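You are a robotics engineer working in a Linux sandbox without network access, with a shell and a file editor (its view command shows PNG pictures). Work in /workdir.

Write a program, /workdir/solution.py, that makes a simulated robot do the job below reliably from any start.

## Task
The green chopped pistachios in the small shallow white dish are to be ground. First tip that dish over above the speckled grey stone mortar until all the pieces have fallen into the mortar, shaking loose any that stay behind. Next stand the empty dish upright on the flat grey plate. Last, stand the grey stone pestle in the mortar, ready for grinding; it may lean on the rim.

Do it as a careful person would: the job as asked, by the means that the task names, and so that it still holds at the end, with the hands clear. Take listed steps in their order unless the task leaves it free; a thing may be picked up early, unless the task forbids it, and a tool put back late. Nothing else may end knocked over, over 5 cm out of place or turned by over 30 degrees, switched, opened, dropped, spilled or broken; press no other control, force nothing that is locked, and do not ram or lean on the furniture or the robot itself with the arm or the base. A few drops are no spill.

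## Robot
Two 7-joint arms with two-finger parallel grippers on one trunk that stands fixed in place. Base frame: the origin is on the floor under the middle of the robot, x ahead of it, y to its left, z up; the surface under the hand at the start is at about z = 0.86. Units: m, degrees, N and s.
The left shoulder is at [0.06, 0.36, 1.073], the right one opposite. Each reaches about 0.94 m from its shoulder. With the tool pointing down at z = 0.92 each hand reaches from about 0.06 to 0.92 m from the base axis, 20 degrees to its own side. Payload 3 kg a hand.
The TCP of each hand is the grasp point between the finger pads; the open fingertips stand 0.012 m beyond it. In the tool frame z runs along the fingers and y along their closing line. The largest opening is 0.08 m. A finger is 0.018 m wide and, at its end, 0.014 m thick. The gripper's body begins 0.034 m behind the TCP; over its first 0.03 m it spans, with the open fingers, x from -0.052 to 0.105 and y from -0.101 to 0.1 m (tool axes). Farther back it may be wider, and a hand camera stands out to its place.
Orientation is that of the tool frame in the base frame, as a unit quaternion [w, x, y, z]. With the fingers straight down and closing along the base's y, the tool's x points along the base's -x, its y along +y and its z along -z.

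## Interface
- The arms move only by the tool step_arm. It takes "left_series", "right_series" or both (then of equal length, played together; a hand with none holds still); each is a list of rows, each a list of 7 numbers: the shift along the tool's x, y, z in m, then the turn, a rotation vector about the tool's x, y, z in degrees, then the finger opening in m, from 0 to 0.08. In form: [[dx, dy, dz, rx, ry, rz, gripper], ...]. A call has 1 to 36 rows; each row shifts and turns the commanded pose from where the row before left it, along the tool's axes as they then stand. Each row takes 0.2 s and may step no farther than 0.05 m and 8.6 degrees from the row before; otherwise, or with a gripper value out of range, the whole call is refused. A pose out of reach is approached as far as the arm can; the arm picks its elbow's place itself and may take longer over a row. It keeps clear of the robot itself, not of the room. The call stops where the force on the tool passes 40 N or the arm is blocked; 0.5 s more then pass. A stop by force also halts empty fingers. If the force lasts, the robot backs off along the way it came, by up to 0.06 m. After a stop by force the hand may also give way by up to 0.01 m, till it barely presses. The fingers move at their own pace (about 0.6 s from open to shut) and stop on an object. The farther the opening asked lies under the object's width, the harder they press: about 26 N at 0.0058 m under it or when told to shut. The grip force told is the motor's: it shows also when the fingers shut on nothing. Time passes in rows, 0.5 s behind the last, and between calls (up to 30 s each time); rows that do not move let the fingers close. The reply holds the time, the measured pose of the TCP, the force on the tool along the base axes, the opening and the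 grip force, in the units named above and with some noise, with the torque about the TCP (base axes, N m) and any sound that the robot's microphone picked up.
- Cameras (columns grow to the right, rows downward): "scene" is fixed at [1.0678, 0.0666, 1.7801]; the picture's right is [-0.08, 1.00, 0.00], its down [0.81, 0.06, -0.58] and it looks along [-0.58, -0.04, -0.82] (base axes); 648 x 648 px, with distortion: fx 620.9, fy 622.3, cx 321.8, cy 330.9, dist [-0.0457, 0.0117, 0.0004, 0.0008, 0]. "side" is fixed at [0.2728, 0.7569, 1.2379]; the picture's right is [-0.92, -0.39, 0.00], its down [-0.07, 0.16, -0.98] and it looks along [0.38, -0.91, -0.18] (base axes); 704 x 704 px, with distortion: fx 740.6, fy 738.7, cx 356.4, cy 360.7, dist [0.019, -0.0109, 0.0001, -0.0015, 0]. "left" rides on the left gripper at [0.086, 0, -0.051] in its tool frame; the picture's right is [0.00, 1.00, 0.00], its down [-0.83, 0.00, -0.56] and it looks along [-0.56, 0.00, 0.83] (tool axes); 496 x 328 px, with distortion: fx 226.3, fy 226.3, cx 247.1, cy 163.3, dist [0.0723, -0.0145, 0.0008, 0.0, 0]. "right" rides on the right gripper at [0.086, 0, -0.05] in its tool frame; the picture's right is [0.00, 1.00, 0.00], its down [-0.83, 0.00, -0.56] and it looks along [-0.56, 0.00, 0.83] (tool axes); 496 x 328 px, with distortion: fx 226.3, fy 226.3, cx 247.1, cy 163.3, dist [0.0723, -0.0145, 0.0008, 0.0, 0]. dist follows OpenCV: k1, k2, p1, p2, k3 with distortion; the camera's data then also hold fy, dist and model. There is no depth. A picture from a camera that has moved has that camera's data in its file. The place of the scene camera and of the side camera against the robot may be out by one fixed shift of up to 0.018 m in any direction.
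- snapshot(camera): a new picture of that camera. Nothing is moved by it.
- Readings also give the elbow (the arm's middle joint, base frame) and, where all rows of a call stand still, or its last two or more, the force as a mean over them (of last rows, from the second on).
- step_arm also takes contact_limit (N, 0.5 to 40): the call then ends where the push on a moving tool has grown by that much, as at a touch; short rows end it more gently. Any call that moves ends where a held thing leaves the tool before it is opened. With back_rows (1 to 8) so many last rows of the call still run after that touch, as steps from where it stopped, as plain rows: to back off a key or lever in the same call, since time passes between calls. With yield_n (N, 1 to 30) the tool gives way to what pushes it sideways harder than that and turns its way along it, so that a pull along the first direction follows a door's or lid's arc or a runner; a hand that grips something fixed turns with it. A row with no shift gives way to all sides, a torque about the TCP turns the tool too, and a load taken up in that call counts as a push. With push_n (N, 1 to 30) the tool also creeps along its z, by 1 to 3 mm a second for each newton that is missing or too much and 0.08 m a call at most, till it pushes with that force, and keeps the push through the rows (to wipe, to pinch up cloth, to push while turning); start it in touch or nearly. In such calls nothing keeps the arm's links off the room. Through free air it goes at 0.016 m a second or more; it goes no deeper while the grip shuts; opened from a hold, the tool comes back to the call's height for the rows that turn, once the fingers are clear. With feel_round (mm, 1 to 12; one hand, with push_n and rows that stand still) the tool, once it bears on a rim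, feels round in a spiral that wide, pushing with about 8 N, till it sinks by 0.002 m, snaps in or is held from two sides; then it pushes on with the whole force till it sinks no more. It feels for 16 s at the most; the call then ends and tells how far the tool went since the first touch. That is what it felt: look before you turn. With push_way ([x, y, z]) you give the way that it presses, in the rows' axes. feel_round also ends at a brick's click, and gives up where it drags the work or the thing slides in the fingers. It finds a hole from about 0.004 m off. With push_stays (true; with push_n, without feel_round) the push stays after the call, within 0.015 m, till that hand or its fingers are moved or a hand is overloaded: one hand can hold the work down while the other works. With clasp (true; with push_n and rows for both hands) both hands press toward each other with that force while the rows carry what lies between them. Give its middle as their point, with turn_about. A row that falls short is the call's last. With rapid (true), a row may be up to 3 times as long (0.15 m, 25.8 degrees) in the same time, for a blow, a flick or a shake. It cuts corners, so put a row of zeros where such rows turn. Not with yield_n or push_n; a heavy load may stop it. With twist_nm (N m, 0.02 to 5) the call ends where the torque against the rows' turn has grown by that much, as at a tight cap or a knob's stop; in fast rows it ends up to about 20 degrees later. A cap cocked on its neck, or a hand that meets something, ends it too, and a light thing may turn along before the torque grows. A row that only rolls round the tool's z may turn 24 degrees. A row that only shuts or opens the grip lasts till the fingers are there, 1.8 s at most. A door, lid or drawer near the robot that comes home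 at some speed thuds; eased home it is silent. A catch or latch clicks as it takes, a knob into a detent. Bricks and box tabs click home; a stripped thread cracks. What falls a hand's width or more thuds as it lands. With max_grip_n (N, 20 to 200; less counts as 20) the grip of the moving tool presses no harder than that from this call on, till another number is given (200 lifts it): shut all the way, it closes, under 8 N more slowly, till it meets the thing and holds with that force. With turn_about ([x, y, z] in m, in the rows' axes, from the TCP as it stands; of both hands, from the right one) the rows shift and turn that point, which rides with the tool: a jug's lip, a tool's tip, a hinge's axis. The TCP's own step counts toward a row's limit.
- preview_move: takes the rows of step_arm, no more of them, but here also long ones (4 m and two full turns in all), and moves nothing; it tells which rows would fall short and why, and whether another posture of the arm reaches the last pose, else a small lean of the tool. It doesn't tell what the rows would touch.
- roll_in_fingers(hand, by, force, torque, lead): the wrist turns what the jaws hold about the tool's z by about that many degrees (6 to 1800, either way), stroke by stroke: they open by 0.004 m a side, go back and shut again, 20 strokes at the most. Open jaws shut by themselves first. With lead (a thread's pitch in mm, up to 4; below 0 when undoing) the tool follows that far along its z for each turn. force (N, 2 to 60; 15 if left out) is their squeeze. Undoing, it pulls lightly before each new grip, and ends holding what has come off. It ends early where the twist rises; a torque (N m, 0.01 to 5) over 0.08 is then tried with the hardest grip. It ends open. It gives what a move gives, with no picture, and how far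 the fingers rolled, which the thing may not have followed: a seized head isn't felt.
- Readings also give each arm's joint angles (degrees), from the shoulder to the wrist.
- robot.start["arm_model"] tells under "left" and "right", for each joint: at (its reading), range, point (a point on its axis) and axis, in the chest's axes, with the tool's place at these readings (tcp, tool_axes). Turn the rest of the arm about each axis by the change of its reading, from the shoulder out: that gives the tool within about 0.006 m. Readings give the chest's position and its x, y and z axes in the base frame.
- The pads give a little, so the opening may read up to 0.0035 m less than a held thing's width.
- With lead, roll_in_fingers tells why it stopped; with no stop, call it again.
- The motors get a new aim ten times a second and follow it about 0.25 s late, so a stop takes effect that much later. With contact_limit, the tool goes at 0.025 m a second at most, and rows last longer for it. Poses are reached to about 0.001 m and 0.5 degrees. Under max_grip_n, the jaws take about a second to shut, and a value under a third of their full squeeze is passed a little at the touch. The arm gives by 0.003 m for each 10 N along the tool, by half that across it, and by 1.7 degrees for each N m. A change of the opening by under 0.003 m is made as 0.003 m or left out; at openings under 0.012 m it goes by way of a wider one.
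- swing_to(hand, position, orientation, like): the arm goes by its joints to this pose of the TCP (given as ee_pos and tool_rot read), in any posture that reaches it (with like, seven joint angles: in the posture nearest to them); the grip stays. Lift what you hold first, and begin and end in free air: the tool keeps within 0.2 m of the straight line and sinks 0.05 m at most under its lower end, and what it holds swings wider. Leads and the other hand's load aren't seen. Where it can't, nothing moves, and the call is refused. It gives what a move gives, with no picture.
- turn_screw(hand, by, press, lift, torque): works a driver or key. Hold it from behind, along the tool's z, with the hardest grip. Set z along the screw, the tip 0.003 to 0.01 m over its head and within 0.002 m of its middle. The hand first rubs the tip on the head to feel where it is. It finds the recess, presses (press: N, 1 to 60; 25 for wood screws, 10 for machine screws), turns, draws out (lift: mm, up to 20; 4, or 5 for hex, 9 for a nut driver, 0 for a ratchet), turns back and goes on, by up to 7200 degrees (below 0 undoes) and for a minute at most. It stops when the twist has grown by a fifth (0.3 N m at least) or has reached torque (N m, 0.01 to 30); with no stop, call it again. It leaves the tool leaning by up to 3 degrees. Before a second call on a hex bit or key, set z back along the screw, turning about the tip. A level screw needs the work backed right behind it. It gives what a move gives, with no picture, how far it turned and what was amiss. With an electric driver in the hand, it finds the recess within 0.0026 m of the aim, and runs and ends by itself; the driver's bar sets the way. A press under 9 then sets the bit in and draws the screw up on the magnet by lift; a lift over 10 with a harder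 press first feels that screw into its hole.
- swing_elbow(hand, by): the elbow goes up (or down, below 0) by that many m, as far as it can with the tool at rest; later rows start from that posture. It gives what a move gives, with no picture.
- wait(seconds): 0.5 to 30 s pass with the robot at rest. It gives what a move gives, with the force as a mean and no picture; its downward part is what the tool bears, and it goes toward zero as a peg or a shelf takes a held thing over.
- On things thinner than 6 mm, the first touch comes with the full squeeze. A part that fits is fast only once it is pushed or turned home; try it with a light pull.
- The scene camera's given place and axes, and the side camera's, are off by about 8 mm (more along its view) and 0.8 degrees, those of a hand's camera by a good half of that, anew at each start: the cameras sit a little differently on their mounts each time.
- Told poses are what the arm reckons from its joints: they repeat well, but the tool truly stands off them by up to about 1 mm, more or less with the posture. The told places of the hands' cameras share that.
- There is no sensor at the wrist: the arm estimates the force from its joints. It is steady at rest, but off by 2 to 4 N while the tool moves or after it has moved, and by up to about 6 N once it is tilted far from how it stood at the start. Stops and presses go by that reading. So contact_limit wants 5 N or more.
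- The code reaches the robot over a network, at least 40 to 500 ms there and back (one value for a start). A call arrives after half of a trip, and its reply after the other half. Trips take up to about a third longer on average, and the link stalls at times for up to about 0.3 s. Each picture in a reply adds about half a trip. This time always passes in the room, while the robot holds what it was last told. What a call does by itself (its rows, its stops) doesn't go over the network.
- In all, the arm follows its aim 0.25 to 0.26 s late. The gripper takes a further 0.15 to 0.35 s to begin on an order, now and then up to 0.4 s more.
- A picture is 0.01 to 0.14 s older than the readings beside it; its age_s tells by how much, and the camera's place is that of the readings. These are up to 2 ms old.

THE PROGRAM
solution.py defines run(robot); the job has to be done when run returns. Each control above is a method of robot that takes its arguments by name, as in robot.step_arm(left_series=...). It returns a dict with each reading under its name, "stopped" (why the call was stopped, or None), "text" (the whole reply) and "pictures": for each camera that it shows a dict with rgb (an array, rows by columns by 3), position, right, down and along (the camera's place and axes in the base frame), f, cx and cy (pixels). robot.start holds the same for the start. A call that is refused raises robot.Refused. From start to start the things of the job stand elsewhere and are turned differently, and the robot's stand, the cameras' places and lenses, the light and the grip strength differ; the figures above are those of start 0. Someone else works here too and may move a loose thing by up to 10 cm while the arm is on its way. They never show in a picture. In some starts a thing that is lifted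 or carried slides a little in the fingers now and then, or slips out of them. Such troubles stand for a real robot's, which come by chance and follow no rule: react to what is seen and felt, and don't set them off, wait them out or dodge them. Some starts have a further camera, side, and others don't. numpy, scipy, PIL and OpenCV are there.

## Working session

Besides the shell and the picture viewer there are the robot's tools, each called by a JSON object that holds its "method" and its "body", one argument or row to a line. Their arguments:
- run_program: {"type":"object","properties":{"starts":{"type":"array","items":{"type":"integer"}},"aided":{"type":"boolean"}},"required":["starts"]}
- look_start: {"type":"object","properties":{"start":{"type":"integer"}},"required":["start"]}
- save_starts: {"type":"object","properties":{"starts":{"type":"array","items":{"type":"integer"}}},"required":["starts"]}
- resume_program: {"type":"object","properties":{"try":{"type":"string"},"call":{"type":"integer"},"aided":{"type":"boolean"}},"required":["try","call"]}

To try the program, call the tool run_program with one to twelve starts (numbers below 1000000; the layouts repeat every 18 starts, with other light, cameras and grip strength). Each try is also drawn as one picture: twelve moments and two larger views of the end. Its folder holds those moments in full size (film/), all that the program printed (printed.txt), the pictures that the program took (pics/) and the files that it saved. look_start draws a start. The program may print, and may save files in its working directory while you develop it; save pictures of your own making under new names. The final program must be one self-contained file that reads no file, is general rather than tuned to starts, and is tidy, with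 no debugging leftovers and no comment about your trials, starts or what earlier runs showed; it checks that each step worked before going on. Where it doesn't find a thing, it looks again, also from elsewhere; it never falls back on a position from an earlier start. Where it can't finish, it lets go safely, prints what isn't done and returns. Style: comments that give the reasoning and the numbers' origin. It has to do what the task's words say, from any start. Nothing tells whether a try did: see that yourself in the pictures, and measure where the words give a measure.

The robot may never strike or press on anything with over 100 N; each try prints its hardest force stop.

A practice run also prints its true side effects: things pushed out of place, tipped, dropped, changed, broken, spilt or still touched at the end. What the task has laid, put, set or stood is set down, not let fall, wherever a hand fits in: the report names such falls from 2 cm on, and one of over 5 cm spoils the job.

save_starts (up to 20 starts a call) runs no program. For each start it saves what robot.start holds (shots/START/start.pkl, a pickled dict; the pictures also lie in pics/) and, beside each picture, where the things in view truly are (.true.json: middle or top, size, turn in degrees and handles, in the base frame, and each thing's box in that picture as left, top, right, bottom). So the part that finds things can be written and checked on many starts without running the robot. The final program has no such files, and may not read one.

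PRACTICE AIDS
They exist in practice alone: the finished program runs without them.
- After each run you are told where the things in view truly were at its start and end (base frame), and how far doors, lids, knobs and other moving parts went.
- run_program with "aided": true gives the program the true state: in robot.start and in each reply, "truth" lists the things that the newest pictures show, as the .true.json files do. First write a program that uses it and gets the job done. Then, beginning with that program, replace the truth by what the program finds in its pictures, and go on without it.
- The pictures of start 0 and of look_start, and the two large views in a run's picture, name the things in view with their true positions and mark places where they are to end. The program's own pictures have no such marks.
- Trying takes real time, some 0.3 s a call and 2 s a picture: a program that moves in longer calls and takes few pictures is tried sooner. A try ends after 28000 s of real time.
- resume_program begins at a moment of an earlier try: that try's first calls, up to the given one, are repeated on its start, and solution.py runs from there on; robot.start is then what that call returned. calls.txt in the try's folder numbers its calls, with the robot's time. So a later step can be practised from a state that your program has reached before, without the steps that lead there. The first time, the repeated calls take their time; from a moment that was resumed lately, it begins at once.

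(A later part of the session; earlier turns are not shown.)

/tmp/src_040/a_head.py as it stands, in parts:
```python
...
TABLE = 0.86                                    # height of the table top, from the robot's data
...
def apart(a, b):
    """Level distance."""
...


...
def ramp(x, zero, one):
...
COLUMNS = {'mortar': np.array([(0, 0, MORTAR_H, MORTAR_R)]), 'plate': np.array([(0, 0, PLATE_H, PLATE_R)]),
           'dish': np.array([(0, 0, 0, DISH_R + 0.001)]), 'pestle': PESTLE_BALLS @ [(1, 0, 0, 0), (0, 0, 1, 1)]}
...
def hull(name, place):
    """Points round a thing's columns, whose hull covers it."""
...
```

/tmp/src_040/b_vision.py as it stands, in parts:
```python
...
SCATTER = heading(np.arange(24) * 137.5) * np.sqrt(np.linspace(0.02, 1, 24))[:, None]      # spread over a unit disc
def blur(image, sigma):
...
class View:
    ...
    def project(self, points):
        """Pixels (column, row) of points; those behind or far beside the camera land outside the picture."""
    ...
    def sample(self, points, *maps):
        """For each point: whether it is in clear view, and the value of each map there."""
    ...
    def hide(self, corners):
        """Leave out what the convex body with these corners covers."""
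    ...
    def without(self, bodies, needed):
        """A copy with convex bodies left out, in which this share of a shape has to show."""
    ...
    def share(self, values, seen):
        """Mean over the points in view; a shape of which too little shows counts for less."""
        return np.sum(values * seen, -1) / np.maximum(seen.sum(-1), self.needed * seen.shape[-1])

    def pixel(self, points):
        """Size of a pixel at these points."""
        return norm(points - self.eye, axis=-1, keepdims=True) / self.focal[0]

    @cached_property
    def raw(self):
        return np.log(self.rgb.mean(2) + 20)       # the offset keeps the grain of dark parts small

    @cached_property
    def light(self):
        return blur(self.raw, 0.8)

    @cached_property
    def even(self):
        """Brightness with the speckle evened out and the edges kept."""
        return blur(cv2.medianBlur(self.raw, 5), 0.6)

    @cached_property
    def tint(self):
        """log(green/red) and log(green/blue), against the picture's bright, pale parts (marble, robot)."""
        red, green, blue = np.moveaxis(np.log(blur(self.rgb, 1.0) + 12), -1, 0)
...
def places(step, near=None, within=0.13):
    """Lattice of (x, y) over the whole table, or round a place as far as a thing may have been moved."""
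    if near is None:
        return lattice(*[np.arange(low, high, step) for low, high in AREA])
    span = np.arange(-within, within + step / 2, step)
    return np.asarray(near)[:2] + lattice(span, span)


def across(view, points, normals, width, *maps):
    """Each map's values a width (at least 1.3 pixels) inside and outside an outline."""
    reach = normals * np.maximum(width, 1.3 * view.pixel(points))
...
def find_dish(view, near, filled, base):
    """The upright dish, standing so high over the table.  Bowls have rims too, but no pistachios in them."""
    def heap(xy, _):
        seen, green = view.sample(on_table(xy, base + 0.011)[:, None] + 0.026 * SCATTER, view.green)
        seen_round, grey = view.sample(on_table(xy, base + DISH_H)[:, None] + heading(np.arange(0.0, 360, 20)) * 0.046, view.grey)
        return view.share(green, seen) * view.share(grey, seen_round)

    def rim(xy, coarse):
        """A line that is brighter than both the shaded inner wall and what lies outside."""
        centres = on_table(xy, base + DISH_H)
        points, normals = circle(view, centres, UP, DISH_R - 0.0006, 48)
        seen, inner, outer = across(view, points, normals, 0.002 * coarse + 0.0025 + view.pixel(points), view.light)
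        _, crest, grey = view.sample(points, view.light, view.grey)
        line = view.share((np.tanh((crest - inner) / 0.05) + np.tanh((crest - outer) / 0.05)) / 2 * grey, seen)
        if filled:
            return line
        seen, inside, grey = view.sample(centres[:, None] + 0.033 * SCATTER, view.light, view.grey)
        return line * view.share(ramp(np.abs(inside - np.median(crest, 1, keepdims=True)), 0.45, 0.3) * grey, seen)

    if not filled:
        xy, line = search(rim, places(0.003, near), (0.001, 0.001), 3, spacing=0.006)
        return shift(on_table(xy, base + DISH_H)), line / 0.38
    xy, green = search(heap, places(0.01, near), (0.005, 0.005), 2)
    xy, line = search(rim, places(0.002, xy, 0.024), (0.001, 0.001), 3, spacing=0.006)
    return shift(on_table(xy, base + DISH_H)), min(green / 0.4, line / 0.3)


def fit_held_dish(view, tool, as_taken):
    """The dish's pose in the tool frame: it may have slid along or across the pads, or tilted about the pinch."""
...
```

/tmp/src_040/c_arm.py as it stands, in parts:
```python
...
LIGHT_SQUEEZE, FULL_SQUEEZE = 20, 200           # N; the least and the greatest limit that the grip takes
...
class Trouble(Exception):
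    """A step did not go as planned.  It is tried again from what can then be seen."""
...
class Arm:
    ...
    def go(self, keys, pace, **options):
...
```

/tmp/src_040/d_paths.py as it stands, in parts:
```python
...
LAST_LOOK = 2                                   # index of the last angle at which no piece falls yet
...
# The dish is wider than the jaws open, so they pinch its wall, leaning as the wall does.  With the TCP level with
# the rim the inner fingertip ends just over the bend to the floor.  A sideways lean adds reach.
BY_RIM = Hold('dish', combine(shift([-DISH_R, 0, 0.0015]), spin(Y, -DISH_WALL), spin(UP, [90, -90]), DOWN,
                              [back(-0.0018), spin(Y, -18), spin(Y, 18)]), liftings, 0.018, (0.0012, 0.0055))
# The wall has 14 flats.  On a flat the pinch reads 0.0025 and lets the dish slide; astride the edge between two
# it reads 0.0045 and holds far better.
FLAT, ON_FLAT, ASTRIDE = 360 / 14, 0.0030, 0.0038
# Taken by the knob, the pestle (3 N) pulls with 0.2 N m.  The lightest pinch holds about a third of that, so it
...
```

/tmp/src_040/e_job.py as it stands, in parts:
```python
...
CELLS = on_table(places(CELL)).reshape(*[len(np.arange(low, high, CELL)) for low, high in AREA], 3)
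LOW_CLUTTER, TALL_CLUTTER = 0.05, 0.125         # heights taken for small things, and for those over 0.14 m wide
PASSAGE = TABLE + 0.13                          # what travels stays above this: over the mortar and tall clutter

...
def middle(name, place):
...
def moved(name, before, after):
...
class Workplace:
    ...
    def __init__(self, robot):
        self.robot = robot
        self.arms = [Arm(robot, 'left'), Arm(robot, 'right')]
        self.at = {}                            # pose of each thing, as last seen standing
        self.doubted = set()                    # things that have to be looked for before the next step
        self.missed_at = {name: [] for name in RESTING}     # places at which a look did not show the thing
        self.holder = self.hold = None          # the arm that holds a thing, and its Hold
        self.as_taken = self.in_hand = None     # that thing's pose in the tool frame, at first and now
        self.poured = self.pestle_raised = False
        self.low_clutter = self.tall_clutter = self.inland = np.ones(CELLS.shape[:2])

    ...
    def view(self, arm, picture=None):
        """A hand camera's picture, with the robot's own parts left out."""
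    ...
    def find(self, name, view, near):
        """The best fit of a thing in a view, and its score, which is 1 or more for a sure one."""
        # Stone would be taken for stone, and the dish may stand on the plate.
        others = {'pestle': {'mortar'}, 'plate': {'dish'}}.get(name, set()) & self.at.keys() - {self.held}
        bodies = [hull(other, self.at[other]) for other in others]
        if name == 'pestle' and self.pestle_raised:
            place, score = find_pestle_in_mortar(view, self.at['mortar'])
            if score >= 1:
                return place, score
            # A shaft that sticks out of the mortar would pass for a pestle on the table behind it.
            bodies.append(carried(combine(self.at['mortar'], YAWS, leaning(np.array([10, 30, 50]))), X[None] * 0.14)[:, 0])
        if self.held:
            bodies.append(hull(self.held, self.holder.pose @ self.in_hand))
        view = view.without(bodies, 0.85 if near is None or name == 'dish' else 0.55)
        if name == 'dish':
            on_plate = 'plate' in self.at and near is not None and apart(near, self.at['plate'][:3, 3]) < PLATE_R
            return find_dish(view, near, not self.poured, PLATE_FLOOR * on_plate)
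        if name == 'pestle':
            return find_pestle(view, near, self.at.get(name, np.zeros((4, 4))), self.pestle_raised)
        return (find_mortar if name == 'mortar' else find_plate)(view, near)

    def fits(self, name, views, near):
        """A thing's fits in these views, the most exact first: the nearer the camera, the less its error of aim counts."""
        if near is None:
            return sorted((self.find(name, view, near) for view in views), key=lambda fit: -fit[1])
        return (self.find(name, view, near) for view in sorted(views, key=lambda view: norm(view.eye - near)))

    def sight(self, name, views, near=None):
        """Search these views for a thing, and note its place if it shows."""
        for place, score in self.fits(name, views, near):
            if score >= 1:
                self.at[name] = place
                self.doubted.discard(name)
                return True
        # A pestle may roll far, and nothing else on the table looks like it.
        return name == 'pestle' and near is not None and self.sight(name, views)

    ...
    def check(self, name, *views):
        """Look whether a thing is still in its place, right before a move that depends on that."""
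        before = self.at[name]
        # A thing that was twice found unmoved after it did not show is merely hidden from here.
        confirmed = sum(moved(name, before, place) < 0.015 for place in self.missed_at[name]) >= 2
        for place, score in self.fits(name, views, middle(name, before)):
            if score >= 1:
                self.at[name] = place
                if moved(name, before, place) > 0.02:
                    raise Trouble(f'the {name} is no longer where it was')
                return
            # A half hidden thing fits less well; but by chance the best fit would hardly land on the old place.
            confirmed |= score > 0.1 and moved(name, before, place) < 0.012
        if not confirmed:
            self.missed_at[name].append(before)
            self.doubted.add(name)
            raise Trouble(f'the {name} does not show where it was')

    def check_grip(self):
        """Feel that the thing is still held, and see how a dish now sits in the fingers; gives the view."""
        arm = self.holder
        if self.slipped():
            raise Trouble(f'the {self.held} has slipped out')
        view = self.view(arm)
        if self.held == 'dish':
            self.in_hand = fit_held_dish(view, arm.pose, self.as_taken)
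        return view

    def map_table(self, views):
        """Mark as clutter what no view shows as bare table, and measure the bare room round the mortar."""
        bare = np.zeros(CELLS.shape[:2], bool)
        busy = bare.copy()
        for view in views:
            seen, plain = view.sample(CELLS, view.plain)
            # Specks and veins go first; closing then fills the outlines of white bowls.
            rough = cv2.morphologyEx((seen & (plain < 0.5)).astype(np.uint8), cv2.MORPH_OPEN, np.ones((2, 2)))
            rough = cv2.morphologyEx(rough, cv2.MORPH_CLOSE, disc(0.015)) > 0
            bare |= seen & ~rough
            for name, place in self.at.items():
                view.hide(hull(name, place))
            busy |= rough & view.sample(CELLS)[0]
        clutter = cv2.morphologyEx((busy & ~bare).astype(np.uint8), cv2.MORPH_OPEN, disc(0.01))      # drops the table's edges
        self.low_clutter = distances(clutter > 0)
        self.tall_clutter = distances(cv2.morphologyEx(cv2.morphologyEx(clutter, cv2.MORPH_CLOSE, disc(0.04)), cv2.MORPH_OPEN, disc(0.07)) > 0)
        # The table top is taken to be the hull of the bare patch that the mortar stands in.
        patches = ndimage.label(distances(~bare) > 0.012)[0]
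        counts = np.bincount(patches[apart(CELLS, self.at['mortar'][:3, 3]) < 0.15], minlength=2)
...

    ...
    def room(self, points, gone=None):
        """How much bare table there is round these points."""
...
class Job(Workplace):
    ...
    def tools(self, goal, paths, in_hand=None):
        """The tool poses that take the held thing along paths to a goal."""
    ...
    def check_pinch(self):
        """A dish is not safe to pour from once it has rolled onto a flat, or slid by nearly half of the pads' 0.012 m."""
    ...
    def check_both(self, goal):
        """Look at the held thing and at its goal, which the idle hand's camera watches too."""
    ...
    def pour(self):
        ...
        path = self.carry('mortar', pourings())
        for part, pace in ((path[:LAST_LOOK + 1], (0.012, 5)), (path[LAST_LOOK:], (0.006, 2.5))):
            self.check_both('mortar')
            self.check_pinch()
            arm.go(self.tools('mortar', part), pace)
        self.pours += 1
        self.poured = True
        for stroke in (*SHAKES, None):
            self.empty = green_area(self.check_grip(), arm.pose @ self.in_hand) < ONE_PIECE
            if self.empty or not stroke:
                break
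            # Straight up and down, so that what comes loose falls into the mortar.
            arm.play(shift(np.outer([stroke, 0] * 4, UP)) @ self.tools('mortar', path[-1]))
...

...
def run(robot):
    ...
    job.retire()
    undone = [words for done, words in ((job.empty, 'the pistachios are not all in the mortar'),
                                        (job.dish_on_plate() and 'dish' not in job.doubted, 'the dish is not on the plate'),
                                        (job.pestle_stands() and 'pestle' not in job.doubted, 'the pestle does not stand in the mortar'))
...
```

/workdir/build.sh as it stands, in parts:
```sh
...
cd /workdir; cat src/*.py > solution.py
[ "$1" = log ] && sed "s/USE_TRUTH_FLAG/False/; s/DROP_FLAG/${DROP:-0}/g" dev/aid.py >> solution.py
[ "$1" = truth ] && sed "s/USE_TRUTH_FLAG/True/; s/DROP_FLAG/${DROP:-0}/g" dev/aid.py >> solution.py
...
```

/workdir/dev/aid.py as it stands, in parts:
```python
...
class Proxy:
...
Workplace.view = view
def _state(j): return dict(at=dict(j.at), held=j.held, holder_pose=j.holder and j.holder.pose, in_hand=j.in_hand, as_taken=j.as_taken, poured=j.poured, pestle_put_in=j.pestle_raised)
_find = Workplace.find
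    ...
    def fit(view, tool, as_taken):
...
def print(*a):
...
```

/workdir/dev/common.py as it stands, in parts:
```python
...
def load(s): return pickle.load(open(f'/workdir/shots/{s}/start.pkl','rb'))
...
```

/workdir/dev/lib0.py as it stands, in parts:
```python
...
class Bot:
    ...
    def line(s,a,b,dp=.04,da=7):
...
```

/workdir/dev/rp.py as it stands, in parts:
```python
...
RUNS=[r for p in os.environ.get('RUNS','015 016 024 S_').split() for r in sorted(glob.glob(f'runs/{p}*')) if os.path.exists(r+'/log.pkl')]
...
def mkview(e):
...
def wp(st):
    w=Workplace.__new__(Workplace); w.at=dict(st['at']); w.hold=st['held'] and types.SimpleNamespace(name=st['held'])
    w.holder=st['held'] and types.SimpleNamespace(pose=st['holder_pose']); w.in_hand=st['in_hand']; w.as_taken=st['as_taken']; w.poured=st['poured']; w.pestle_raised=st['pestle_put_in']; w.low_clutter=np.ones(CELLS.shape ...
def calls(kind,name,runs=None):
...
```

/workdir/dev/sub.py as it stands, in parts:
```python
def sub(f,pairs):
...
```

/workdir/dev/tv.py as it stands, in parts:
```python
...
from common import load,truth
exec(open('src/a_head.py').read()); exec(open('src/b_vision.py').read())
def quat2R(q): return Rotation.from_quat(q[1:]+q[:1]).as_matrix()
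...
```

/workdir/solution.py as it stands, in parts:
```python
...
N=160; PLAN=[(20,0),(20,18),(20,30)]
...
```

```bash
cd /workdir; python3 dev/an42.py 042 v
```

```text
(20, 0) 17 events 2 spills
    s15 0 w4.6 z9 out-2 cx2>2 
    s15 6 w4.2 z10 out+5 cx2>3 
    s15 12 w4.2 z19 out-13 cx1>6 
    s15 21 w4.6 z8 out-1 cx8>4 
    s15 72 w4.6 z14 out-44 cx-2>1 
    s15 111 w4.6 z7 out+46 cx0>18 
    s15 126 w3.8 z13 out+77 cx-0>0 
    s56 24 w4.5 z12 out+0 cx-2>25 
    s56 30 w4.5 z7 out+0 cx-4>2 
    s56 63 w4.2 z14 out-0 cx7>8 
    s56 81 w4.5 z9 out-0 cx-3>-1 
    s56 105 w4.2 z9 out-0 cx-2>7 
    s7 18 w4.0 z5 out+0 cx2>8 
    s7 60 w4.0 z10 out+0 cx-3>36 
    s83 15 w4.6 z21 out-0 cx7>9 
    s83 132 w0.0 z-129 out+1 cx-1>-1 
    s83 153 w4.3 z18 out+0 cx-1>-1 
(20, 18) 24 events 1 spills
    s15 1 w4.6 z22 out-3 cx2>2 
    s15 10 w4.6 z40 out+20 cx3>4 
    s15 13 w3.8 z7 out-2 cx6>8 
    s15 46 w4.6 z31 out-66 cx1>-1 
    s15 49 w4.2 z4 out-0 cx-3>-1 
    s15 52 w4.6 z33 out+1 cx-1>3 
    s15 151 w4.2 z38 out-0 cx-3>-0 
    s56 28 w3.9 z6 out+0 cx25>-4 
    s56 49 w4.5 z3 out-0 cx-2>12 
    s56 61 w4.5 z7 out-0 cx-3>7 
    s56 85 w4.2 z6 out+0 cx-4>7 
    s56 106 w3.9 z43 out-0 cx7>6 
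    s56 127 w4.5 z7 out-0 cx-3>4 
    s56 154 w3.9 z7 out-1 cx-1>12 
    s7 4 w4.3 z36 out+0 cx1>10 
    s7 13 w4.0 z7 out+0 cx0>2 
    s83 7 w4.5 z7 out-0 cx-1>13 
    s83 73 w4.5 z35 out-1 cx-6>-3 
    s83 82 w4.6 z39 out-1 cx-3>0 
    s83 100 w4.5 z35 out-0 cx-0>0 
    s83 121 w4.0 z37 out-0 cx-6>-3 
    s83 124 w4.3 z39 out-3 cx-3>3 
    s83 127 w4.3 z36 out-0 cx-0>4 
    s83 139 w4.3 z9 out+2 cx-1>0 
(20, 30) 30 events 4 spills
    s15 29 w4.2 z37 out+2 cx2>3 
    s15 59 w4.6 z0 out+71 cx3>-1 NOEV
    s15 80 w4.6 z35 out+7 cx1>2 
    s15 83 w4.2 z0 out+22 cx2>1 NOEV
    s15 92 w4.6 z32 out-10 cx1>3 
    s15 95 w4.2 z1 out+17 cx3>-0 NOEV
    s15 101 w4.6 z20 out-73 cx-0>2 
    s15 107 w4.6 z1 out+28 cx2>0 NOEV
    s15 113 w4.2 z33 out-14 cx18>4 
    s15 125 w3.8 z31 out-25 cx-0>-0 
    s15 152 w3.8 z12 out+0 cx-0>0 
    s15 155 w4.2 z9 out-8 cx0>2 
    s56 110 w4.2 z10 out+0 cx-0>2 
    s56 113 w3.9 z6 out+5 cx2>1 
    s56 137 w4.5 z12 out-0 cx-2>4 
    s7 8 w4.0 z8 out+0 cx10>-2 
    s7 11 w4.0 z33 out+0 cx-2>0 
    s7 20 w4.0 z4 out+0 cx8>-5 
    s7 41 w4.3 z41 out+0 cx-3>0 
    s7 44 w4.3 z7 out+1 cx0>3 
    s7 62 w4.0 z37 out+0 cx36>15 
    s83 5 w4.0 z8 out-0 cx-0>-1 
    s83 11 w4.3 z38 out+1 cx13>14 
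    s83 14 w4.0 z38 out-1 cx14>7 
    s83 50 w4.2 z34 out-0 cx-6>-1 
    s83 92 w4.5 z39 out+1 cx-2>-0 
    s83 95 w4.3 z36 out-1 cx-0>-3 
    s83 98 w4.3 z43 out+0 cx-3>-0 
    s83 107 w4.5 z35 out+1 cx0>-5 
    s83 125 w4.3 z11 out+3 cx3>-0 
```

```bash
cd /workdir; cat > dev/e5.py <<'E'
import pickle,numpy as np,cv2
ims=[]
for r,ks in(('7',(44,47,59,60,62)),('56',(24,159,155)),('15',(111,155))):
    for o in pickle.load(open(f'runs/042_start{r}/tilts.pkl','rb')):
        if o['k'] in ks:
            im=cv2.resize(o['pic'][20:300,90:440],None,fx=1,fy=1).copy(); cv2.putText(im,f"{r}:{o['k']} {o['angle']} in{o['ins']:.0f} out{o['out']:.0f}",(3,14),0,.5,(255,0,0),1); ims.append(im)
while len(ims)%5: ims.append(ims[0]*0)
cv2.imwrite('pics/a.png',np.vstack([np.hstack(ims[i:i+5]) for i in range(0,len(ims),5)])[...,::-1])
E
python3 dev/e5.py
```

```text
(no output)
```

View /workdir/pics/a.png

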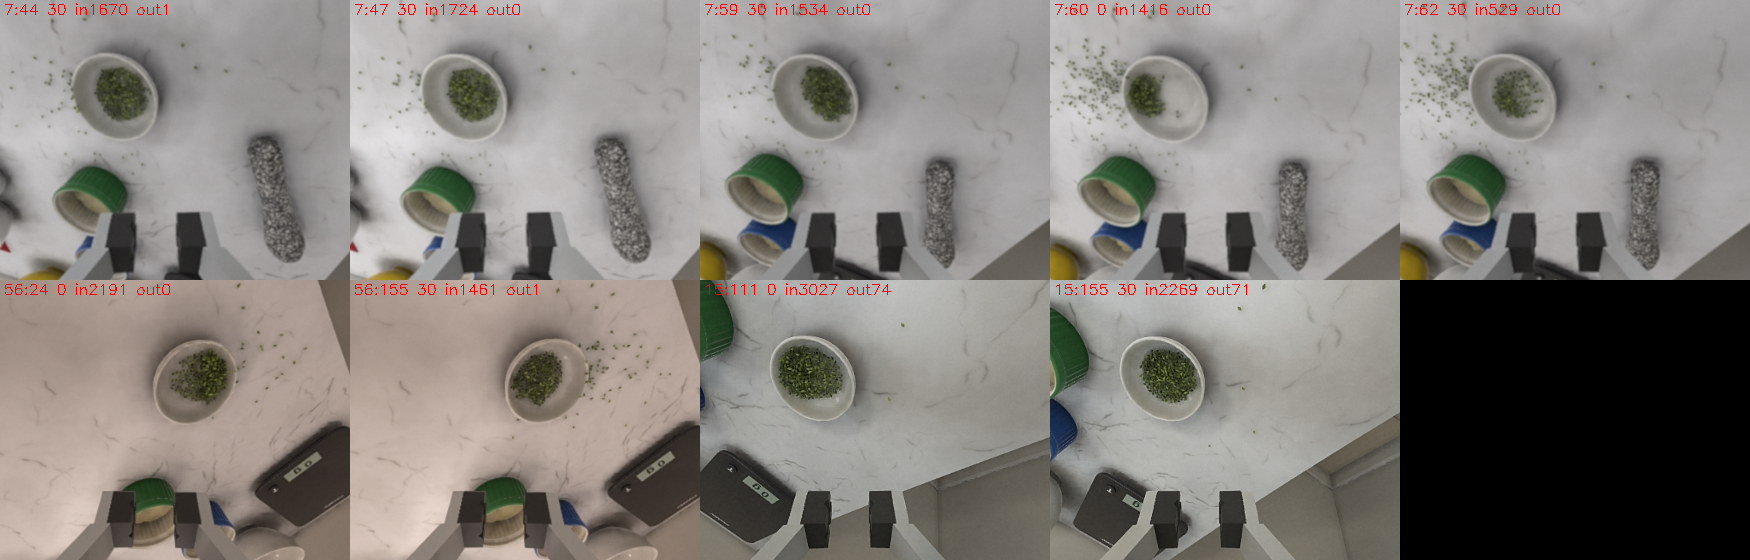

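```bash
cd /workdir; cat > dev/an42.py <<'E'
import pickle, sys, numpy as np, cv2, glob
from scipy import ndimage
def count(rgb):
    f=rgb.astype(np.float32); L=np.log(cv2.GaussianBlur(f.mean(2),(0,0),.7)+20); bh=cv2.morphologyEx(L,cv2.MORPH_BLACKHAT,np.ones((7,7)))
    B=np.log(cv2.GaussianBlur(f,(0,0),.8)+12); t=B[...,1]-B[...,2]; bg=cv2.medianBlur(t,5); bg=ndimage.median_filter(t,15); Lb=ndimage.median_filter(L,15)
    pk=(bh==ndimage.maximum_filter(bh,3))&(bh>.12)&(t-bg>.045)&(np.abs(bg-np.median(t))<.06)&(Lb>np.median(L)-.35)
    big=cv2.morphologyEx((t-np.median(t)>.18).astype(np.uint8),cv2.MORPH_OPEN,np.ones((5,5))); pk&=cv2.dilate(big,np.ones((15,15)))==0
    yy,xx=np.mgrid[:pk.shape[0],:pk.shape[1]]; pk&=(yy<215)&(np.abs(xx-247)<190)
    return pk
ims=[]; S={}
for run in sorted(r for p in sys.argv[1].split() for r in glob.glob(f'runs/{p}_start*')):
    try: out = pickle.load(open(run + '/tilts.pkl', 'rb'))
    except Exception: continue
    n0=None; line=[]
    for o in out:
        pk=count(o['pic']); n=pk.sum()
        if o['k']>=0: line.append(f"{n}"+(f"({o['angle']}{'d' if o['rec'][-1][0]<1 else ''})" if o['event'] else ''))
        if o.get('event'):
            S.setdefault((o['force'],o['angle']),[]).append(int(n-n0))
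            im = cv2.resize(o['pic'][20:230, 110:390], None, fx=0.75, fy=0.75, interpolation=cv2.INTER_AREA).copy()
            cv2.putText(im, f"{run.split('start')[1]}:{o['k']} {o['force']}N {o['angle']}{'d' if o['rec'][-1][0]<1 else ''} n{n}", (3, 14), 0, 0.45, (255, 0, 0), 1)
            if len(sys.argv)>2 and run.split('start')[1] in sys.argv[2].split(): ims.append(im)
        n0=n
    print(run[5:],' '.join(line))
for k,v in sorted(S.items()): print(k,len(v),'events',sorted(v)[::-1][:10])
ims=ims[:48]
while len(ims) % 8: ims.append(np.zeros_like(ims[0]))
if ims: cv2.imwrite('pics/a.png', np.vstack([np.hstack(ims[i:i+8]) for i in range(0, len(ims), 8)])[..., ::-1])
E
python3 dev/an42.py 042 "56 7"
```

```text
042_start15 0(0) 0(18) 0(0) 0(18d) 0 0(0) 0(18) 0(0) 0 0(30d) 0 2(18d) 2 2(18) 2(18d) 2 2 2(0) 2(30d) 2 2(30d) 2 2(30) 2 2(0) 5(30d) 5 5(30) 5(0) 5 5 5(18d) 5(30) 5(30)
042_start56 0 0 21(0) 21(18) 23(0) 22 22 36(18) 38 34(18) 33(0) 35 32(0) 34 34(18) 36 33(0) 24(18) 26 30(30) 48(30) 58 50(18) 52 53(30) 56 54(18) 56
042_start7 5(18d) 5(30) 5(30d) 4(18) 5(0) 17(30) 17 19 20(30d) 22(30) 19 26 54(0) 67(30d)
042_start83 0(30) 16(18) 16(30d) 16(30d) 16(0) 16 19 18 19(30d) 19 19 17(18d) 13(18d) 13 15(30d) 12(30d) 12(30d) 12(18d) 16(30d) 20 20(18d) 14(18d) 17(30) 16(18d) 14 15(0d) 19(18) 21 22(0) 21
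(20, 0) 17 events [28, 21, 2, 1, 1, 1, 0, 0, 0, 0]
(20, 18) 24 events [16, 14, 5, 4, 2, 0, 0, 0, 0, 0]
(20, 30) 26 events [18, 13, 12, 4, 4, 3, 3, 2, 2, 1]
```

View /workdir/pics/a.png

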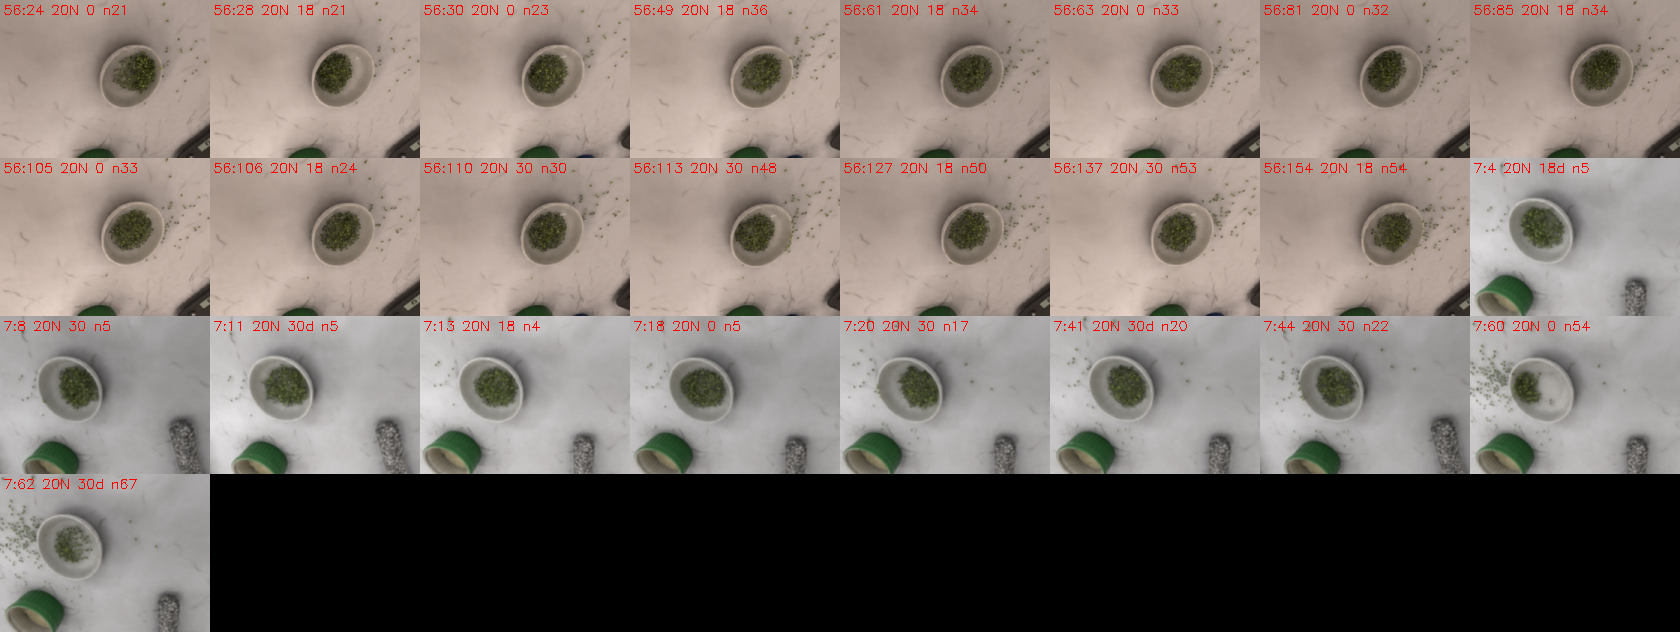

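```bash
cd /workdir; export OMP_NUM_THREADS=1
cat > dev/e6.py <<'E'
exec(open('dev/rp.py').read())
from multiprocessing import Pool
def strays(view):
    dark = cv2.morphologyEx(view.light, cv2.MORPH_BLACKHAT, np.ones((9, 9)))
    over_red, over_blue = [tint - cv2.morphologyEx(tint, cv2.MORPH_OPEN, np.ones((1,1))) *0 - blur(tint, 5) for tint in view.tint]
    peaks = (dark == cv2.dilate(dark, np.ones((3, 3)))) & (dark > 0.12) & (over_blue > 0.05) & (over_red > 0.0)
    rows, cols = np.nonzero(peaks & (view.clear > 0))
    return np.c_[cols, rows]
def one(r):
    out=[]; L=pickle.load(open(r+'/log.pkl','rb')); low,tall,inland=pickle.load(open(r+'/maps.pkl','rb'))
    for i,e in enumerate(L):
        if not e['calls']: continue
        v=mkview(e); st=e['calls'][0][3]
        if len(st['at'])<4: continue
        for n,p in st['at'].items():
            if n in COLUMNS and n!=st['held']: v.hide(hull(n,p))
        if st['held']: v.hide(hull(st['held'],st['holder_pose']@st['in_hand']))
        bare=CELLS[(np.minimum(low,inland)>0.015)]; bare=bare[norm(bare-v.eye,axis=1)<.35]
        if not len(bare): continue
        S=strays(v); n=0
        if len(S):
            uv=v.project(bare); d=cdist(S,uv); j=d.argmin(1); S=S[d.min(1)<0.005/v.pixel(bare[j])[:,0]]
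        out.append((len(S),i,e['tag'][-22:]))
    return r,sorted(out)[::-1][:3]
with Pool(2) as P:
    R=P.map(one,[r for r in RUNS if os.path.exists(r+'/maps.pkl')],1)
for r,o in sorted(R,key=lambda x:-x[1][0][0])[:14]: print(r,o)
print(len(R))
E
RUNS="024 027 028 029 032 034 037 041" python3 dev/e6.py
```

```text
runs/041_start15 [(171, 41, 'locate'), (155, 39, 'et_down<let_go<recover'), (145, 32, 'take<pour')]
runs/041_start3 [(77, 5, 'locate'), (4, 3, 'take<pour'), (0, 44, 'locate')]
runs/029_start76 [(53, 5, 'locate'), (0, 46, 'locate'), (0, 44, 'heck_both<stand_pestle')]
runs/028_start72 [(31, 20, 'take<stand_pestle'), (0, 26, 'locate'), (0, 24, 'heck_both<stand_pestle')]
runs/037_start90 [(30, 20, 'take<stand_pestle'), (0, 28, 'locate'), (0, 26, 'heck_both<stand_pestle')]
runs/024_start15 [(13, 3, 'take<pour'), (2, 25, 'locate'), (1, 4, 'check_grip<pour')]
runs/034_start78 [(7, 21, 'take<stand_pestle'), (7, 19, 'de_pestle<stand_pestle'), (5, 23, 'eck_swing<stand_pestle')]
runs/027_start70 [(6, 20, 'de_pestle<stand_pestle'), (0, 40, 'locate'), (0, 38, 'heck_both<stand_pestle')]
runs/029_start78 [(6, 28, 'de_pestle<stand_pestle'), (0, 66, 'locate'), (0, 64, 'locate')]
runs/037_start89 [(6, 3, 'take<pour'), (6, 2, 'take<pour'), (1, 4, 'check_grip<pour')]
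runs/041_start9 [(6, 3, 'take<pour'), (5, 4, 'check_grip<pour'), (4, 2, 'take<pour')]
runs/024_start17 [(5, 2, 'take<pour'), (2, 3, 'take<pour'), (0, 33, 'locate<stand_pestle')]
runs/041_start16 [(5, 23, 'de_pestle<stand_pestle'), (4, 40, 'locate'), (4, 38, 'take<stand_pestle')]
runs/024_start9 [(4, 3, 'take<pour'), (0, 26, 'locate<stand_pestle'), (0, 25, 'locate<stand_pestle')]
48
```

```bash
cd /workdir; export OMP_NUM_THREADS=1; cat > dev/e6.py <<'E'
exec(open('dev/rp.py').read())
from multiprocessing import Pool
def loose(self):
    dark = cv2.morphologyEx(self.light, cv2.MORPH_BLACKHAT, np.ones((9, 9)))
    over_red, over_blue = [tint - blur(tint, 5) for tint in self.tint]
    alone = blur(self.green, 8) < 0.1
    return (dark == cv2.dilate(dark, np.ones((3, 3)))) & (dark > 0.12) & (over_blue > 0.05) & (over_red > 0) & alone
def one(r):
    out=[]; L=pickle.load(open(r+'/log.pkl','rb'))
    for i,e in enumerate(L):
        if not e['calls'] or 'check_grip' not in e['tag']: continue
        v=mkview(e); st=e['calls'][0][3]
        if not os.environ.get('NOMASK'):
          for n,p in st['at'].items():
            if n in ('mortar','dish') and n!=st['held']: v.hide(hull(n,p))
        if st['held']: v.hide(hull(st['held'],st['holder_pose']@st['in_hand']))
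        out.append((int(np.sum(loose(v)*v.clear)),i,e['tag'][-22:]))
    return r,sorted(out)[::-1][:3] or [(0,)]
with Pool(2) as P: R=P.map(one,RUNS,1)
for r,o in sorted(R,key=lambda x:-x[1][0][0])[:9]: print(r,o)
print(len(R))
E
RUNS="024 027 028 029 032 034 037 041" python3 dev/e6.py; NOMASK=1 RUNS="028 029 034 041" python3 dev/e6.py
```

```text
runs/041_start15 [(137, 39, 'et_down<let_go<recover'), (89, 21, 'et_down<let_go<recover'), (48, 38, 'check_grip<pour')]
runs/029_start77 [(55, 23, 'eck_swing<stand_pestle'), (48, 28, 'eck_swing<stand_pestle'), (33, 4, 'check_grip<pour')]
runs/034_start65 [(55, 25, 'heck_both<stand_pestle'), (53, 27, 'heck_both<stand_pestle'), (46, 5, 'k_grip<check_both<pour')]
runs/034_start78 [(55, 23, 'eck_swing<stand_pestle'), (5, 9, 'check_grip<pour'), (2, 4, 'check_grip<pour')]
runs/024_start15 [(52, 23, 'heck_both<stand_pestle'), (50, 21, 'heck_both<stand_pestle'), (11, 9, 'check_grip<pour')]
runs/028_start73 [(51, 21, 'eck_swing<stand_pestle'), (14, 10, 'k_grip<check_both<pour'), (12, 9, 'check_grip<pour')]
runs/037_start91 [(50, 21, 'eck_swing<stand_pestle'), (12, 9, 'check_grip<pour'), (10, 5, 'k_grip<check_both<pour')]
runs/028_start65 [(47, 5, 'k_grip<check_both<pour'), (43, 26, 'heck_both<stand_pestle'), (43, 10, 'k_grip<check_both<pour')]
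runs/027_start68 [(46, 10, 'k_grip<check_both<pour'), (42, 5, 'k_grip<check_both<pour'), (21, 24, 'heck_both<stand_pestle')]
48
runs/041_start15 [(138, 39, 'et_down<let_go<recover'), (89, 21, 'et_down<let_go<recover'), (76, 38, 'check_grip<pour')]
runs/029_start77 [(56, 23, 'eck_swing<stand_pestle'), (48, 28, 'eck_swing<stand_pestle'), (33, 4, 'check_grip<pour')]
runs/034_start65 [(56, 27, 'heck_both<stand_pestle'), (56, 25, 'heck_both<stand_pestle'), (47, 5, 'k_grip<check_both<pour')]
runs/034_start78 [(55, 23, 'eck_swing<stand_pestle'), (6, 10, 'k_grip<check_both<pour'), (5, 9, 'check_grip<pour')]
runs/028_start73 [(51, 21, 'eck_swing<stand_pestle'), (14, 10, 'k_grip<check_both<pour'), (12, 9, 'check_grip<pour')]
runs/028_start65 [(50, 26, 'heck_both<stand_pestle'), (49, 5, 'k_grip<check_both<pour'), (47, 10, 'k_grip<check_both<pour')]
runs/029_start78 [(44, 44, 'eck_swing<stand_pestle'), (22, 18, 'check_grip<pour'), (20, 34, 'eck_swing<stand_pestle')]
runs/029_start76 [(42, 41, 'eck_swing<stand_pestle'), (41, 30, 'eck_swing<stand_pestle'), (30, 15, 'k_grip<check_both<pour')]
runs/028_start68 [(41, 5, 'k_grip<check_both<pour'), (39, 10, 'k_grip<check_both<pour'), (26, 21, 'eck_swing<stand_pestle')]
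29
```

```bash
cd /workdir; export OMP_NUM_THREADS=1; cat > dev/e6.py <<'E'
exec(open('dev/rp.py').read())
from multiprocessing import Pool
def crumbs(self):
    dark = cv2.morphologyEx(self.light, cv2.MORPH_BLACKHAT, np.ones((9, 9)))
    over_red, over_blue = [tint - blur(tint, 8) for tint in self.tint]
    return ((dark > 0.1) & (over_blue > 0.04) & (over_red > 0) & (blur(self.green, 8) < 0.1)).astype(np.float32)
def one(r):
    out=[]; L=pickle.load(open(r+'/log.pkl','rb')); low,tall,inland=pickle.load(open(r+'/maps.pkl','rb'))
    for i,e in enumerate(L):
        if not e['calls'] or 'check_grip' not in e['tag']: continue
        v=mkview(e); st=e['calls'][0][3]; w=wp(st); w.low_clutter=low; w.inland=inland
        if st['held']: v.hide(hull(st['held'],st['holder_pose']@st['in_hand']))
        if not os.environ.get('NOMASK'): v.hide(hull('mortar',st['at']['mortar']))
        seen,c=v.sample(CELLS,crumbs(v))
        out.append((round(float(np.sum(c*seen*(w.room(CELLS)>0.02))),1),i,e['tag'][-22:]))
    return r,sorted(out)[::-1][:3] or [(0,)]
with Pool(2) as P: R=P.map(one,[r for r in RUNS if os.path.exists(r+'/maps.pkl')],1)
for r,o in sorted(R,key=lambda x:-x[1][0][0])[:6]: print(r,o)
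print(len(R))
E
RUNS="024 027 028 029 032 034 037 041" python3 dev/e6.py; NOMASK=1 RUNS="028 029 034 041" python3 dev/e6.py
```

```text
runs/041_start15 [(66.8, 39, 'et_down<let_go<recover'), (53.5, 21, 'et_down<let_go<recover'), (31.5, 4, 'check_grip<pour')]
runs/028_start69 [(26.3, 4, 'check_grip<pour'), (10.8, 24, 'eck_swing<stand_pestle'), (0.0, 27, 'heck_both<stand_pestle')]
runs/024_start15 [(25.7, 4, 'check_grip<pour'), (0.0, 23, 'heck_both<stand_pestle'), (0.0, 21, 'heck_both<stand_pestle')]
runs/041_start16 [(14.8, 13, 'k_grip<check_both<pour'), (14.4, 10, 'k_grip<check_both<pour'), (3.9, 49, 'heck_both<stand_pestle')]
runs/041_start13 [(13.4, 25, 'eck_swing<stand_pestle'), (0.0, 28, 'heck_both<stand_pestle'), (0.0, 26, 'heck_both<stand_pestle')]
runs/034_start65 [(12.3, 24, 'eck_swing<stand_pestle'), (2.7, 5, 'k_grip<check_both<pour'), (0.0, 27, 'heck_both<stand_pestle')]
48
runs/041_start15 [(66.8, 39, 'et_down<let_go<recover'), (53.5, 21, 'et_down<let_go<recover'), (31.5, 4, 'check_grip<pour')]
runs/028_start69 [(26.3, 4, 'check_grip<pour'), (10.8, 24, 'eck_swing<stand_pestle'), (0.0, 27, 'heck_both<stand_pestle')]
runs/041_start16 [(14.8, 13, 'k_grip<check_both<pour'), (14.4, 10, 'k_grip<check_both<pour'), (3.9, 49, 'heck_both<stand_pestle')]
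runs/041_start13 [(13.4, 25, 'eck_swing<stand_pestle'), (0.0, 28, 'heck_both<stand_pestle'), (0.0, 26, 'heck_both<stand_pestle')]
runs/034_start65 [(12.3, 24, 'eck_swing<stand_pestle'), (2.7, 5, 'k_grip<check_both<pour'), (0.8, 27, 'heck_both<stand_pestle')]
runs/029_start77 [(7.8, 4, 'check_grip<pour'), (1.6, 28, 'eck_swing<stand_pestle'), (0.0, 31, 'heck_both<stand_pestle')]
29
```

```bash
cd /workdir; export OMP_NUM_THREADS=1; sed -i 's/(w.room(CELLS)>0.02)/(w.room(CELLS)>0.01)*(np.minimum(low,inland)>0.02+0.05*apart(CELLS,v.eye)\/(v.eye[2]-TABLE))/' dev/e6.py; RUNS="024 027 028 029 032 034 037 041" python3 dev/e6.py; ls runs/032_start7 runs/036_start83
```

```text
runs/041_start15 [(66.8, 39, 'et_down<let_go<recover'), (52.2, 21, 'et_down<let_go<recover'), (19.4, 33, 'check_grip<pour')]
runs/024_start1 [(0.0, 25, 'heck_both<stand_pestle'), (0.0, 23, 'heck_both<stand_pestle'), (0.0, 21, 'heck_both<stand_pestle')]
runs/024_start12 [(0.0, 23, 'heck_both<stand_pestle'), (0.0, 21, 'heck_both<stand_pestle'), (0.0, 14, 'th<set_down<stand_dish')]
runs/024_start13 [(0.0, 25, 'heck_both<stand_pestle'), (0.0, 23, 'heck_both<stand_pestle'), (0.0, 14, 'th<set_down<stand_dish')]
runs/024_start14 [(0.0, 25, 'heck_both<stand_pestle'), (0.0, 23, 'heck_both<stand_pestle'), (0.0, 21, 'heck_both<stand_pestle')]
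runs/024_start15 [(0.0, 23, 'heck_both<stand_pestle'), (0.0, 21, 'heck_both<stand_pestle'), (0.0, 14, 'th<set_down<stand_dish')]
48
runs/032_start7:
calls.txt
film
film.png
pics
printed.txt
slides.pkl
solution.py
trace.txt

runs/036_start83:
calls.txt
film
film.png
pics
printed.txt
solution.py
```

```bash
cd /workdir; cat > /tmp/p.py <<'E'
exec(open('dev/sub.py').read())
sub('src/b_vision.py',[
('''    @cached_property
    def speckle(self):''','''    @cached_property
    def crumbs(self):
        """Single pieces away from any heap: dark dots that are greener than what lies round them."""
        dark = cv2.morphologyEx(self.light, cv2.MORPH_BLACKHAT, np.ones((9, 9)))
        over_red, over_blue = [tint - blur(tint, 8) for tint in self.tint]
        return np.float32((dark > 0.1) & (over_blue > 0.04) & (over_red > 0) & (blur(self.green, 8) < 0.1))

    @cached_property
    def speckle(self):'''),
('''    """The upright dish, standing so high over the table.  Bowls have rims too, but no pistachios in them."""''',
 '''    """The upright dish, standing so high over the table.  While it is sure to be filled, that tells it from the bowls."""'''),
('''        seen, inside, grey = view.sample(centres[:, None] + 0.033 * SCATTER, view.light, view.grey)
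        return line * view.share(ramp(np.abs(inside - np.median(crest, 1, keepdims=True)), 0.45, 0.3) * grey, seen)
''','''        seen, inside, grey, green = view.sample(centres[:, None] + 0.033 * SCATTER, view.light, view.grey, view.green)
        white = ramp(np.abs(inside - np.median(crest, 1, keepdims=True)), 0.45, 0.3) * grey
        return line * view.share(np.maximum(white, green), seen)
'''),
])
sub('src/d_paths.py',[
('''# the rim the inner fingertip ends just over the bend to the floor.  A sideways lean adds reach.
''','''# the rim the inner fingertip ends just over the bend to the floor.  A sideways lean adds reach.  The lightest
# squeeze is ample for so light a dish, and jolts the pieces least should the pinch give and catch again.
'''),
('liftings, 0.018, (0.0012, 0.0055))','liftings, 0.018, (0.0012, 0.0055), LIGHT_SQUEEZE)'),
('On a flat the pinch reads 0.0025 and','On a flat the pinch reads 0.0028 and'),
('it reads 0.0045 and','it reads 0.0043 and'),
('360 / 14, 0.0030, 0.0038','360 / 14, 0.0032, 0.0038'),
])
sub('src/e_job.py',[
('''PASSAGE = TABLE + 0.13 ''','''CLOSE_LOOK = 0.36                               # from farther off, a camera's error of aim can shift a fit by over 0.005
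SPILL = 5                                       # cells with crumbs in them; about ten pieces
PASSAGE = TABLE + 0.13 '''),
('self.poured = self.pestle_raised = False','self.tipped = self.spilt = self.pestle_raised = False'),
('not self.poured, PLATE','not self.tipped, PLATE'),
('''    def fits(self, name, views, near):
        """A thing's fits in these views, the most exact first: the nearer the camera, the less its error of aim counts."""
        if near is None:
            return sorted((self.find(name, view, near) for view in views), key=lambda fit: -fit[1])
        return (self.find(name, view, near) for view in sorted(views, key=lambda view: norm(view.eye - near)))

''',''),
('''        for place, score in self.fits(name, views, near):
            if score >= 1:
                self.at[name] = place
                self.doubted''','''        if near is None:
            fits = sorted((self.find(name, view, near) for view in views), key=lambda fit: -fit[1])
        else:
            fits = (self.find(name, view, near) for view in sorted(views, key=lambda view: norm(view.eye - near)))
        for place, score in fits:
            if score >= 1:
                self.at[name] = place
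                self.doubted'''),
('''"""Search these views for a thing, and note its place if it shows."""''','''"""Search these views for a thing, the nearest or clearest first, and note its place if it shows."""'''),
('''        for place, score in self.fits(name, views, middle(name, before)):
            if score >= 1:
                self.at[name] = place
                if moved(name, before, place) > 0.02:
                    raise Trouble(f'the {name} is no longer where it was')
                return
''','''        for view in views:
            place, score = self.find(name, view, middle(name, before))
            if score >= 1:
                gone = moved(name, before, place) > 0.02
                if gone or norm(view.eye - place[:3, 3]) < CLOSE_LOOK:
                    self.at[name] = place
                if gone:
                    raise Trouble(f'the {name} is no longer where it was')
                return
'''),
('''            self.in_hand = fit_held_dish(view, arm.pose, self.as_taken)
        return view
''','''            self.in_hand = fit_held_dish(view, arm.pose, self.as_taken)
        self.note_spill(view.without([hull(self.held, arm.pose @ self.in_hand), hull('mortar', self.at['mortar'])], 1))
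        return view

    def note_spill(self, view):
        """Look for pieces on the bare table.  Seen at a slant, clutter covers some of the table behind it."""
        covered = 0.02 + LOW_CLUTTER * apart(CELLS, view.eye) / (view.eye[2] - TABLE)
        seen, crumbs = view.sample(CELLS[np.minimum(self.low_clutter, self.inland) > covered], view.crumbs)
        self.spilt |= np.sum(seen * crumbs) > SPILL
'''),
('''        for part, pace in ((path[:LAST_LOOK + 1], (0.012, 5)), (path[LAST_LOOK:], (0.006, 2.5))):
            self.check_both('mortar')
            self.check_pinch()
            arm.go(self.tools('mortar', part), pace)
        self.pours += 1
        self.poured = True
''','''        self.check_both('mortar')
        self.check_pinch()
        arm.go(self.tools('mortar', path[:LAST_LOOK + 1]), (0.012, 5))
        self.check_both('mortar')
        self.check_pinch()
        self.tipped = True
        # Slowly, so that the pieces trickle over the lip and do not bounce out.
        arm.go(self.tools('mortar', path[LAST_LOOK:]), (0.006, 2.5))
        self.pours += 1
'''),
('''((job.empty, 'the pistachios are not all in the mortar'),
''','''((job.empty, 'the dish is not empty'),
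                                        (not job.spilt, 'some pistachios lie on the table'),
'''),
])
sub('dev/aid.py',[('poured=j.poured','poured=j.tipped')])
sub('dev/rp.py',[("w.poured=st['poured']","w.tipped=st['poured']")])
E
python3 /tmp/p.py; grep -n "poured" src/*.py dev/fake.py; export OMP_NUM_THREADS=1; NEG=1 RUNS="028 029 034 041" python3 dev/ev.py dish
```

```text
NEGFalse               good 0 q e | bad 158 (vis 0) q[0.42 0.84 0.94] cpu 0.2
NEGTrue                good 0 q e | bad 58 (vis 0) q[0.63 0.78 1.  ] cpu 0.4
locate                 good 40 q[0.57 0.99 2.03] e[3.6 5.2 8. ] | bad 17 (vis 13) q[0.94 0.98 1.1 ] cpu 0.4
sd                     good 27 q[2.24 2.36 2.52] e[1.3 3.2 4.2] | bad 0 (vis 0) q[] cpu 0.4
survey                 good 57 q[1.24 1.38 1.51] e[ 5.8  9.8 14. ] | bad 1 (vis 1) q[1.07] cpu 0.1
take<pour              good 74 q[1.11 1.47 2.2 ] e[1.5 3.2 4.3] | bad 0 (vis 0) q[] cpu 0.1
```

```bash
cd /workdir; export OMP_NUM_THREADS=1; NEG=1 RUNS="028 029 034 041" python3 dev/ev.py dish "q>.75 and e>15" | tail -1
```

```text
9 shown
```

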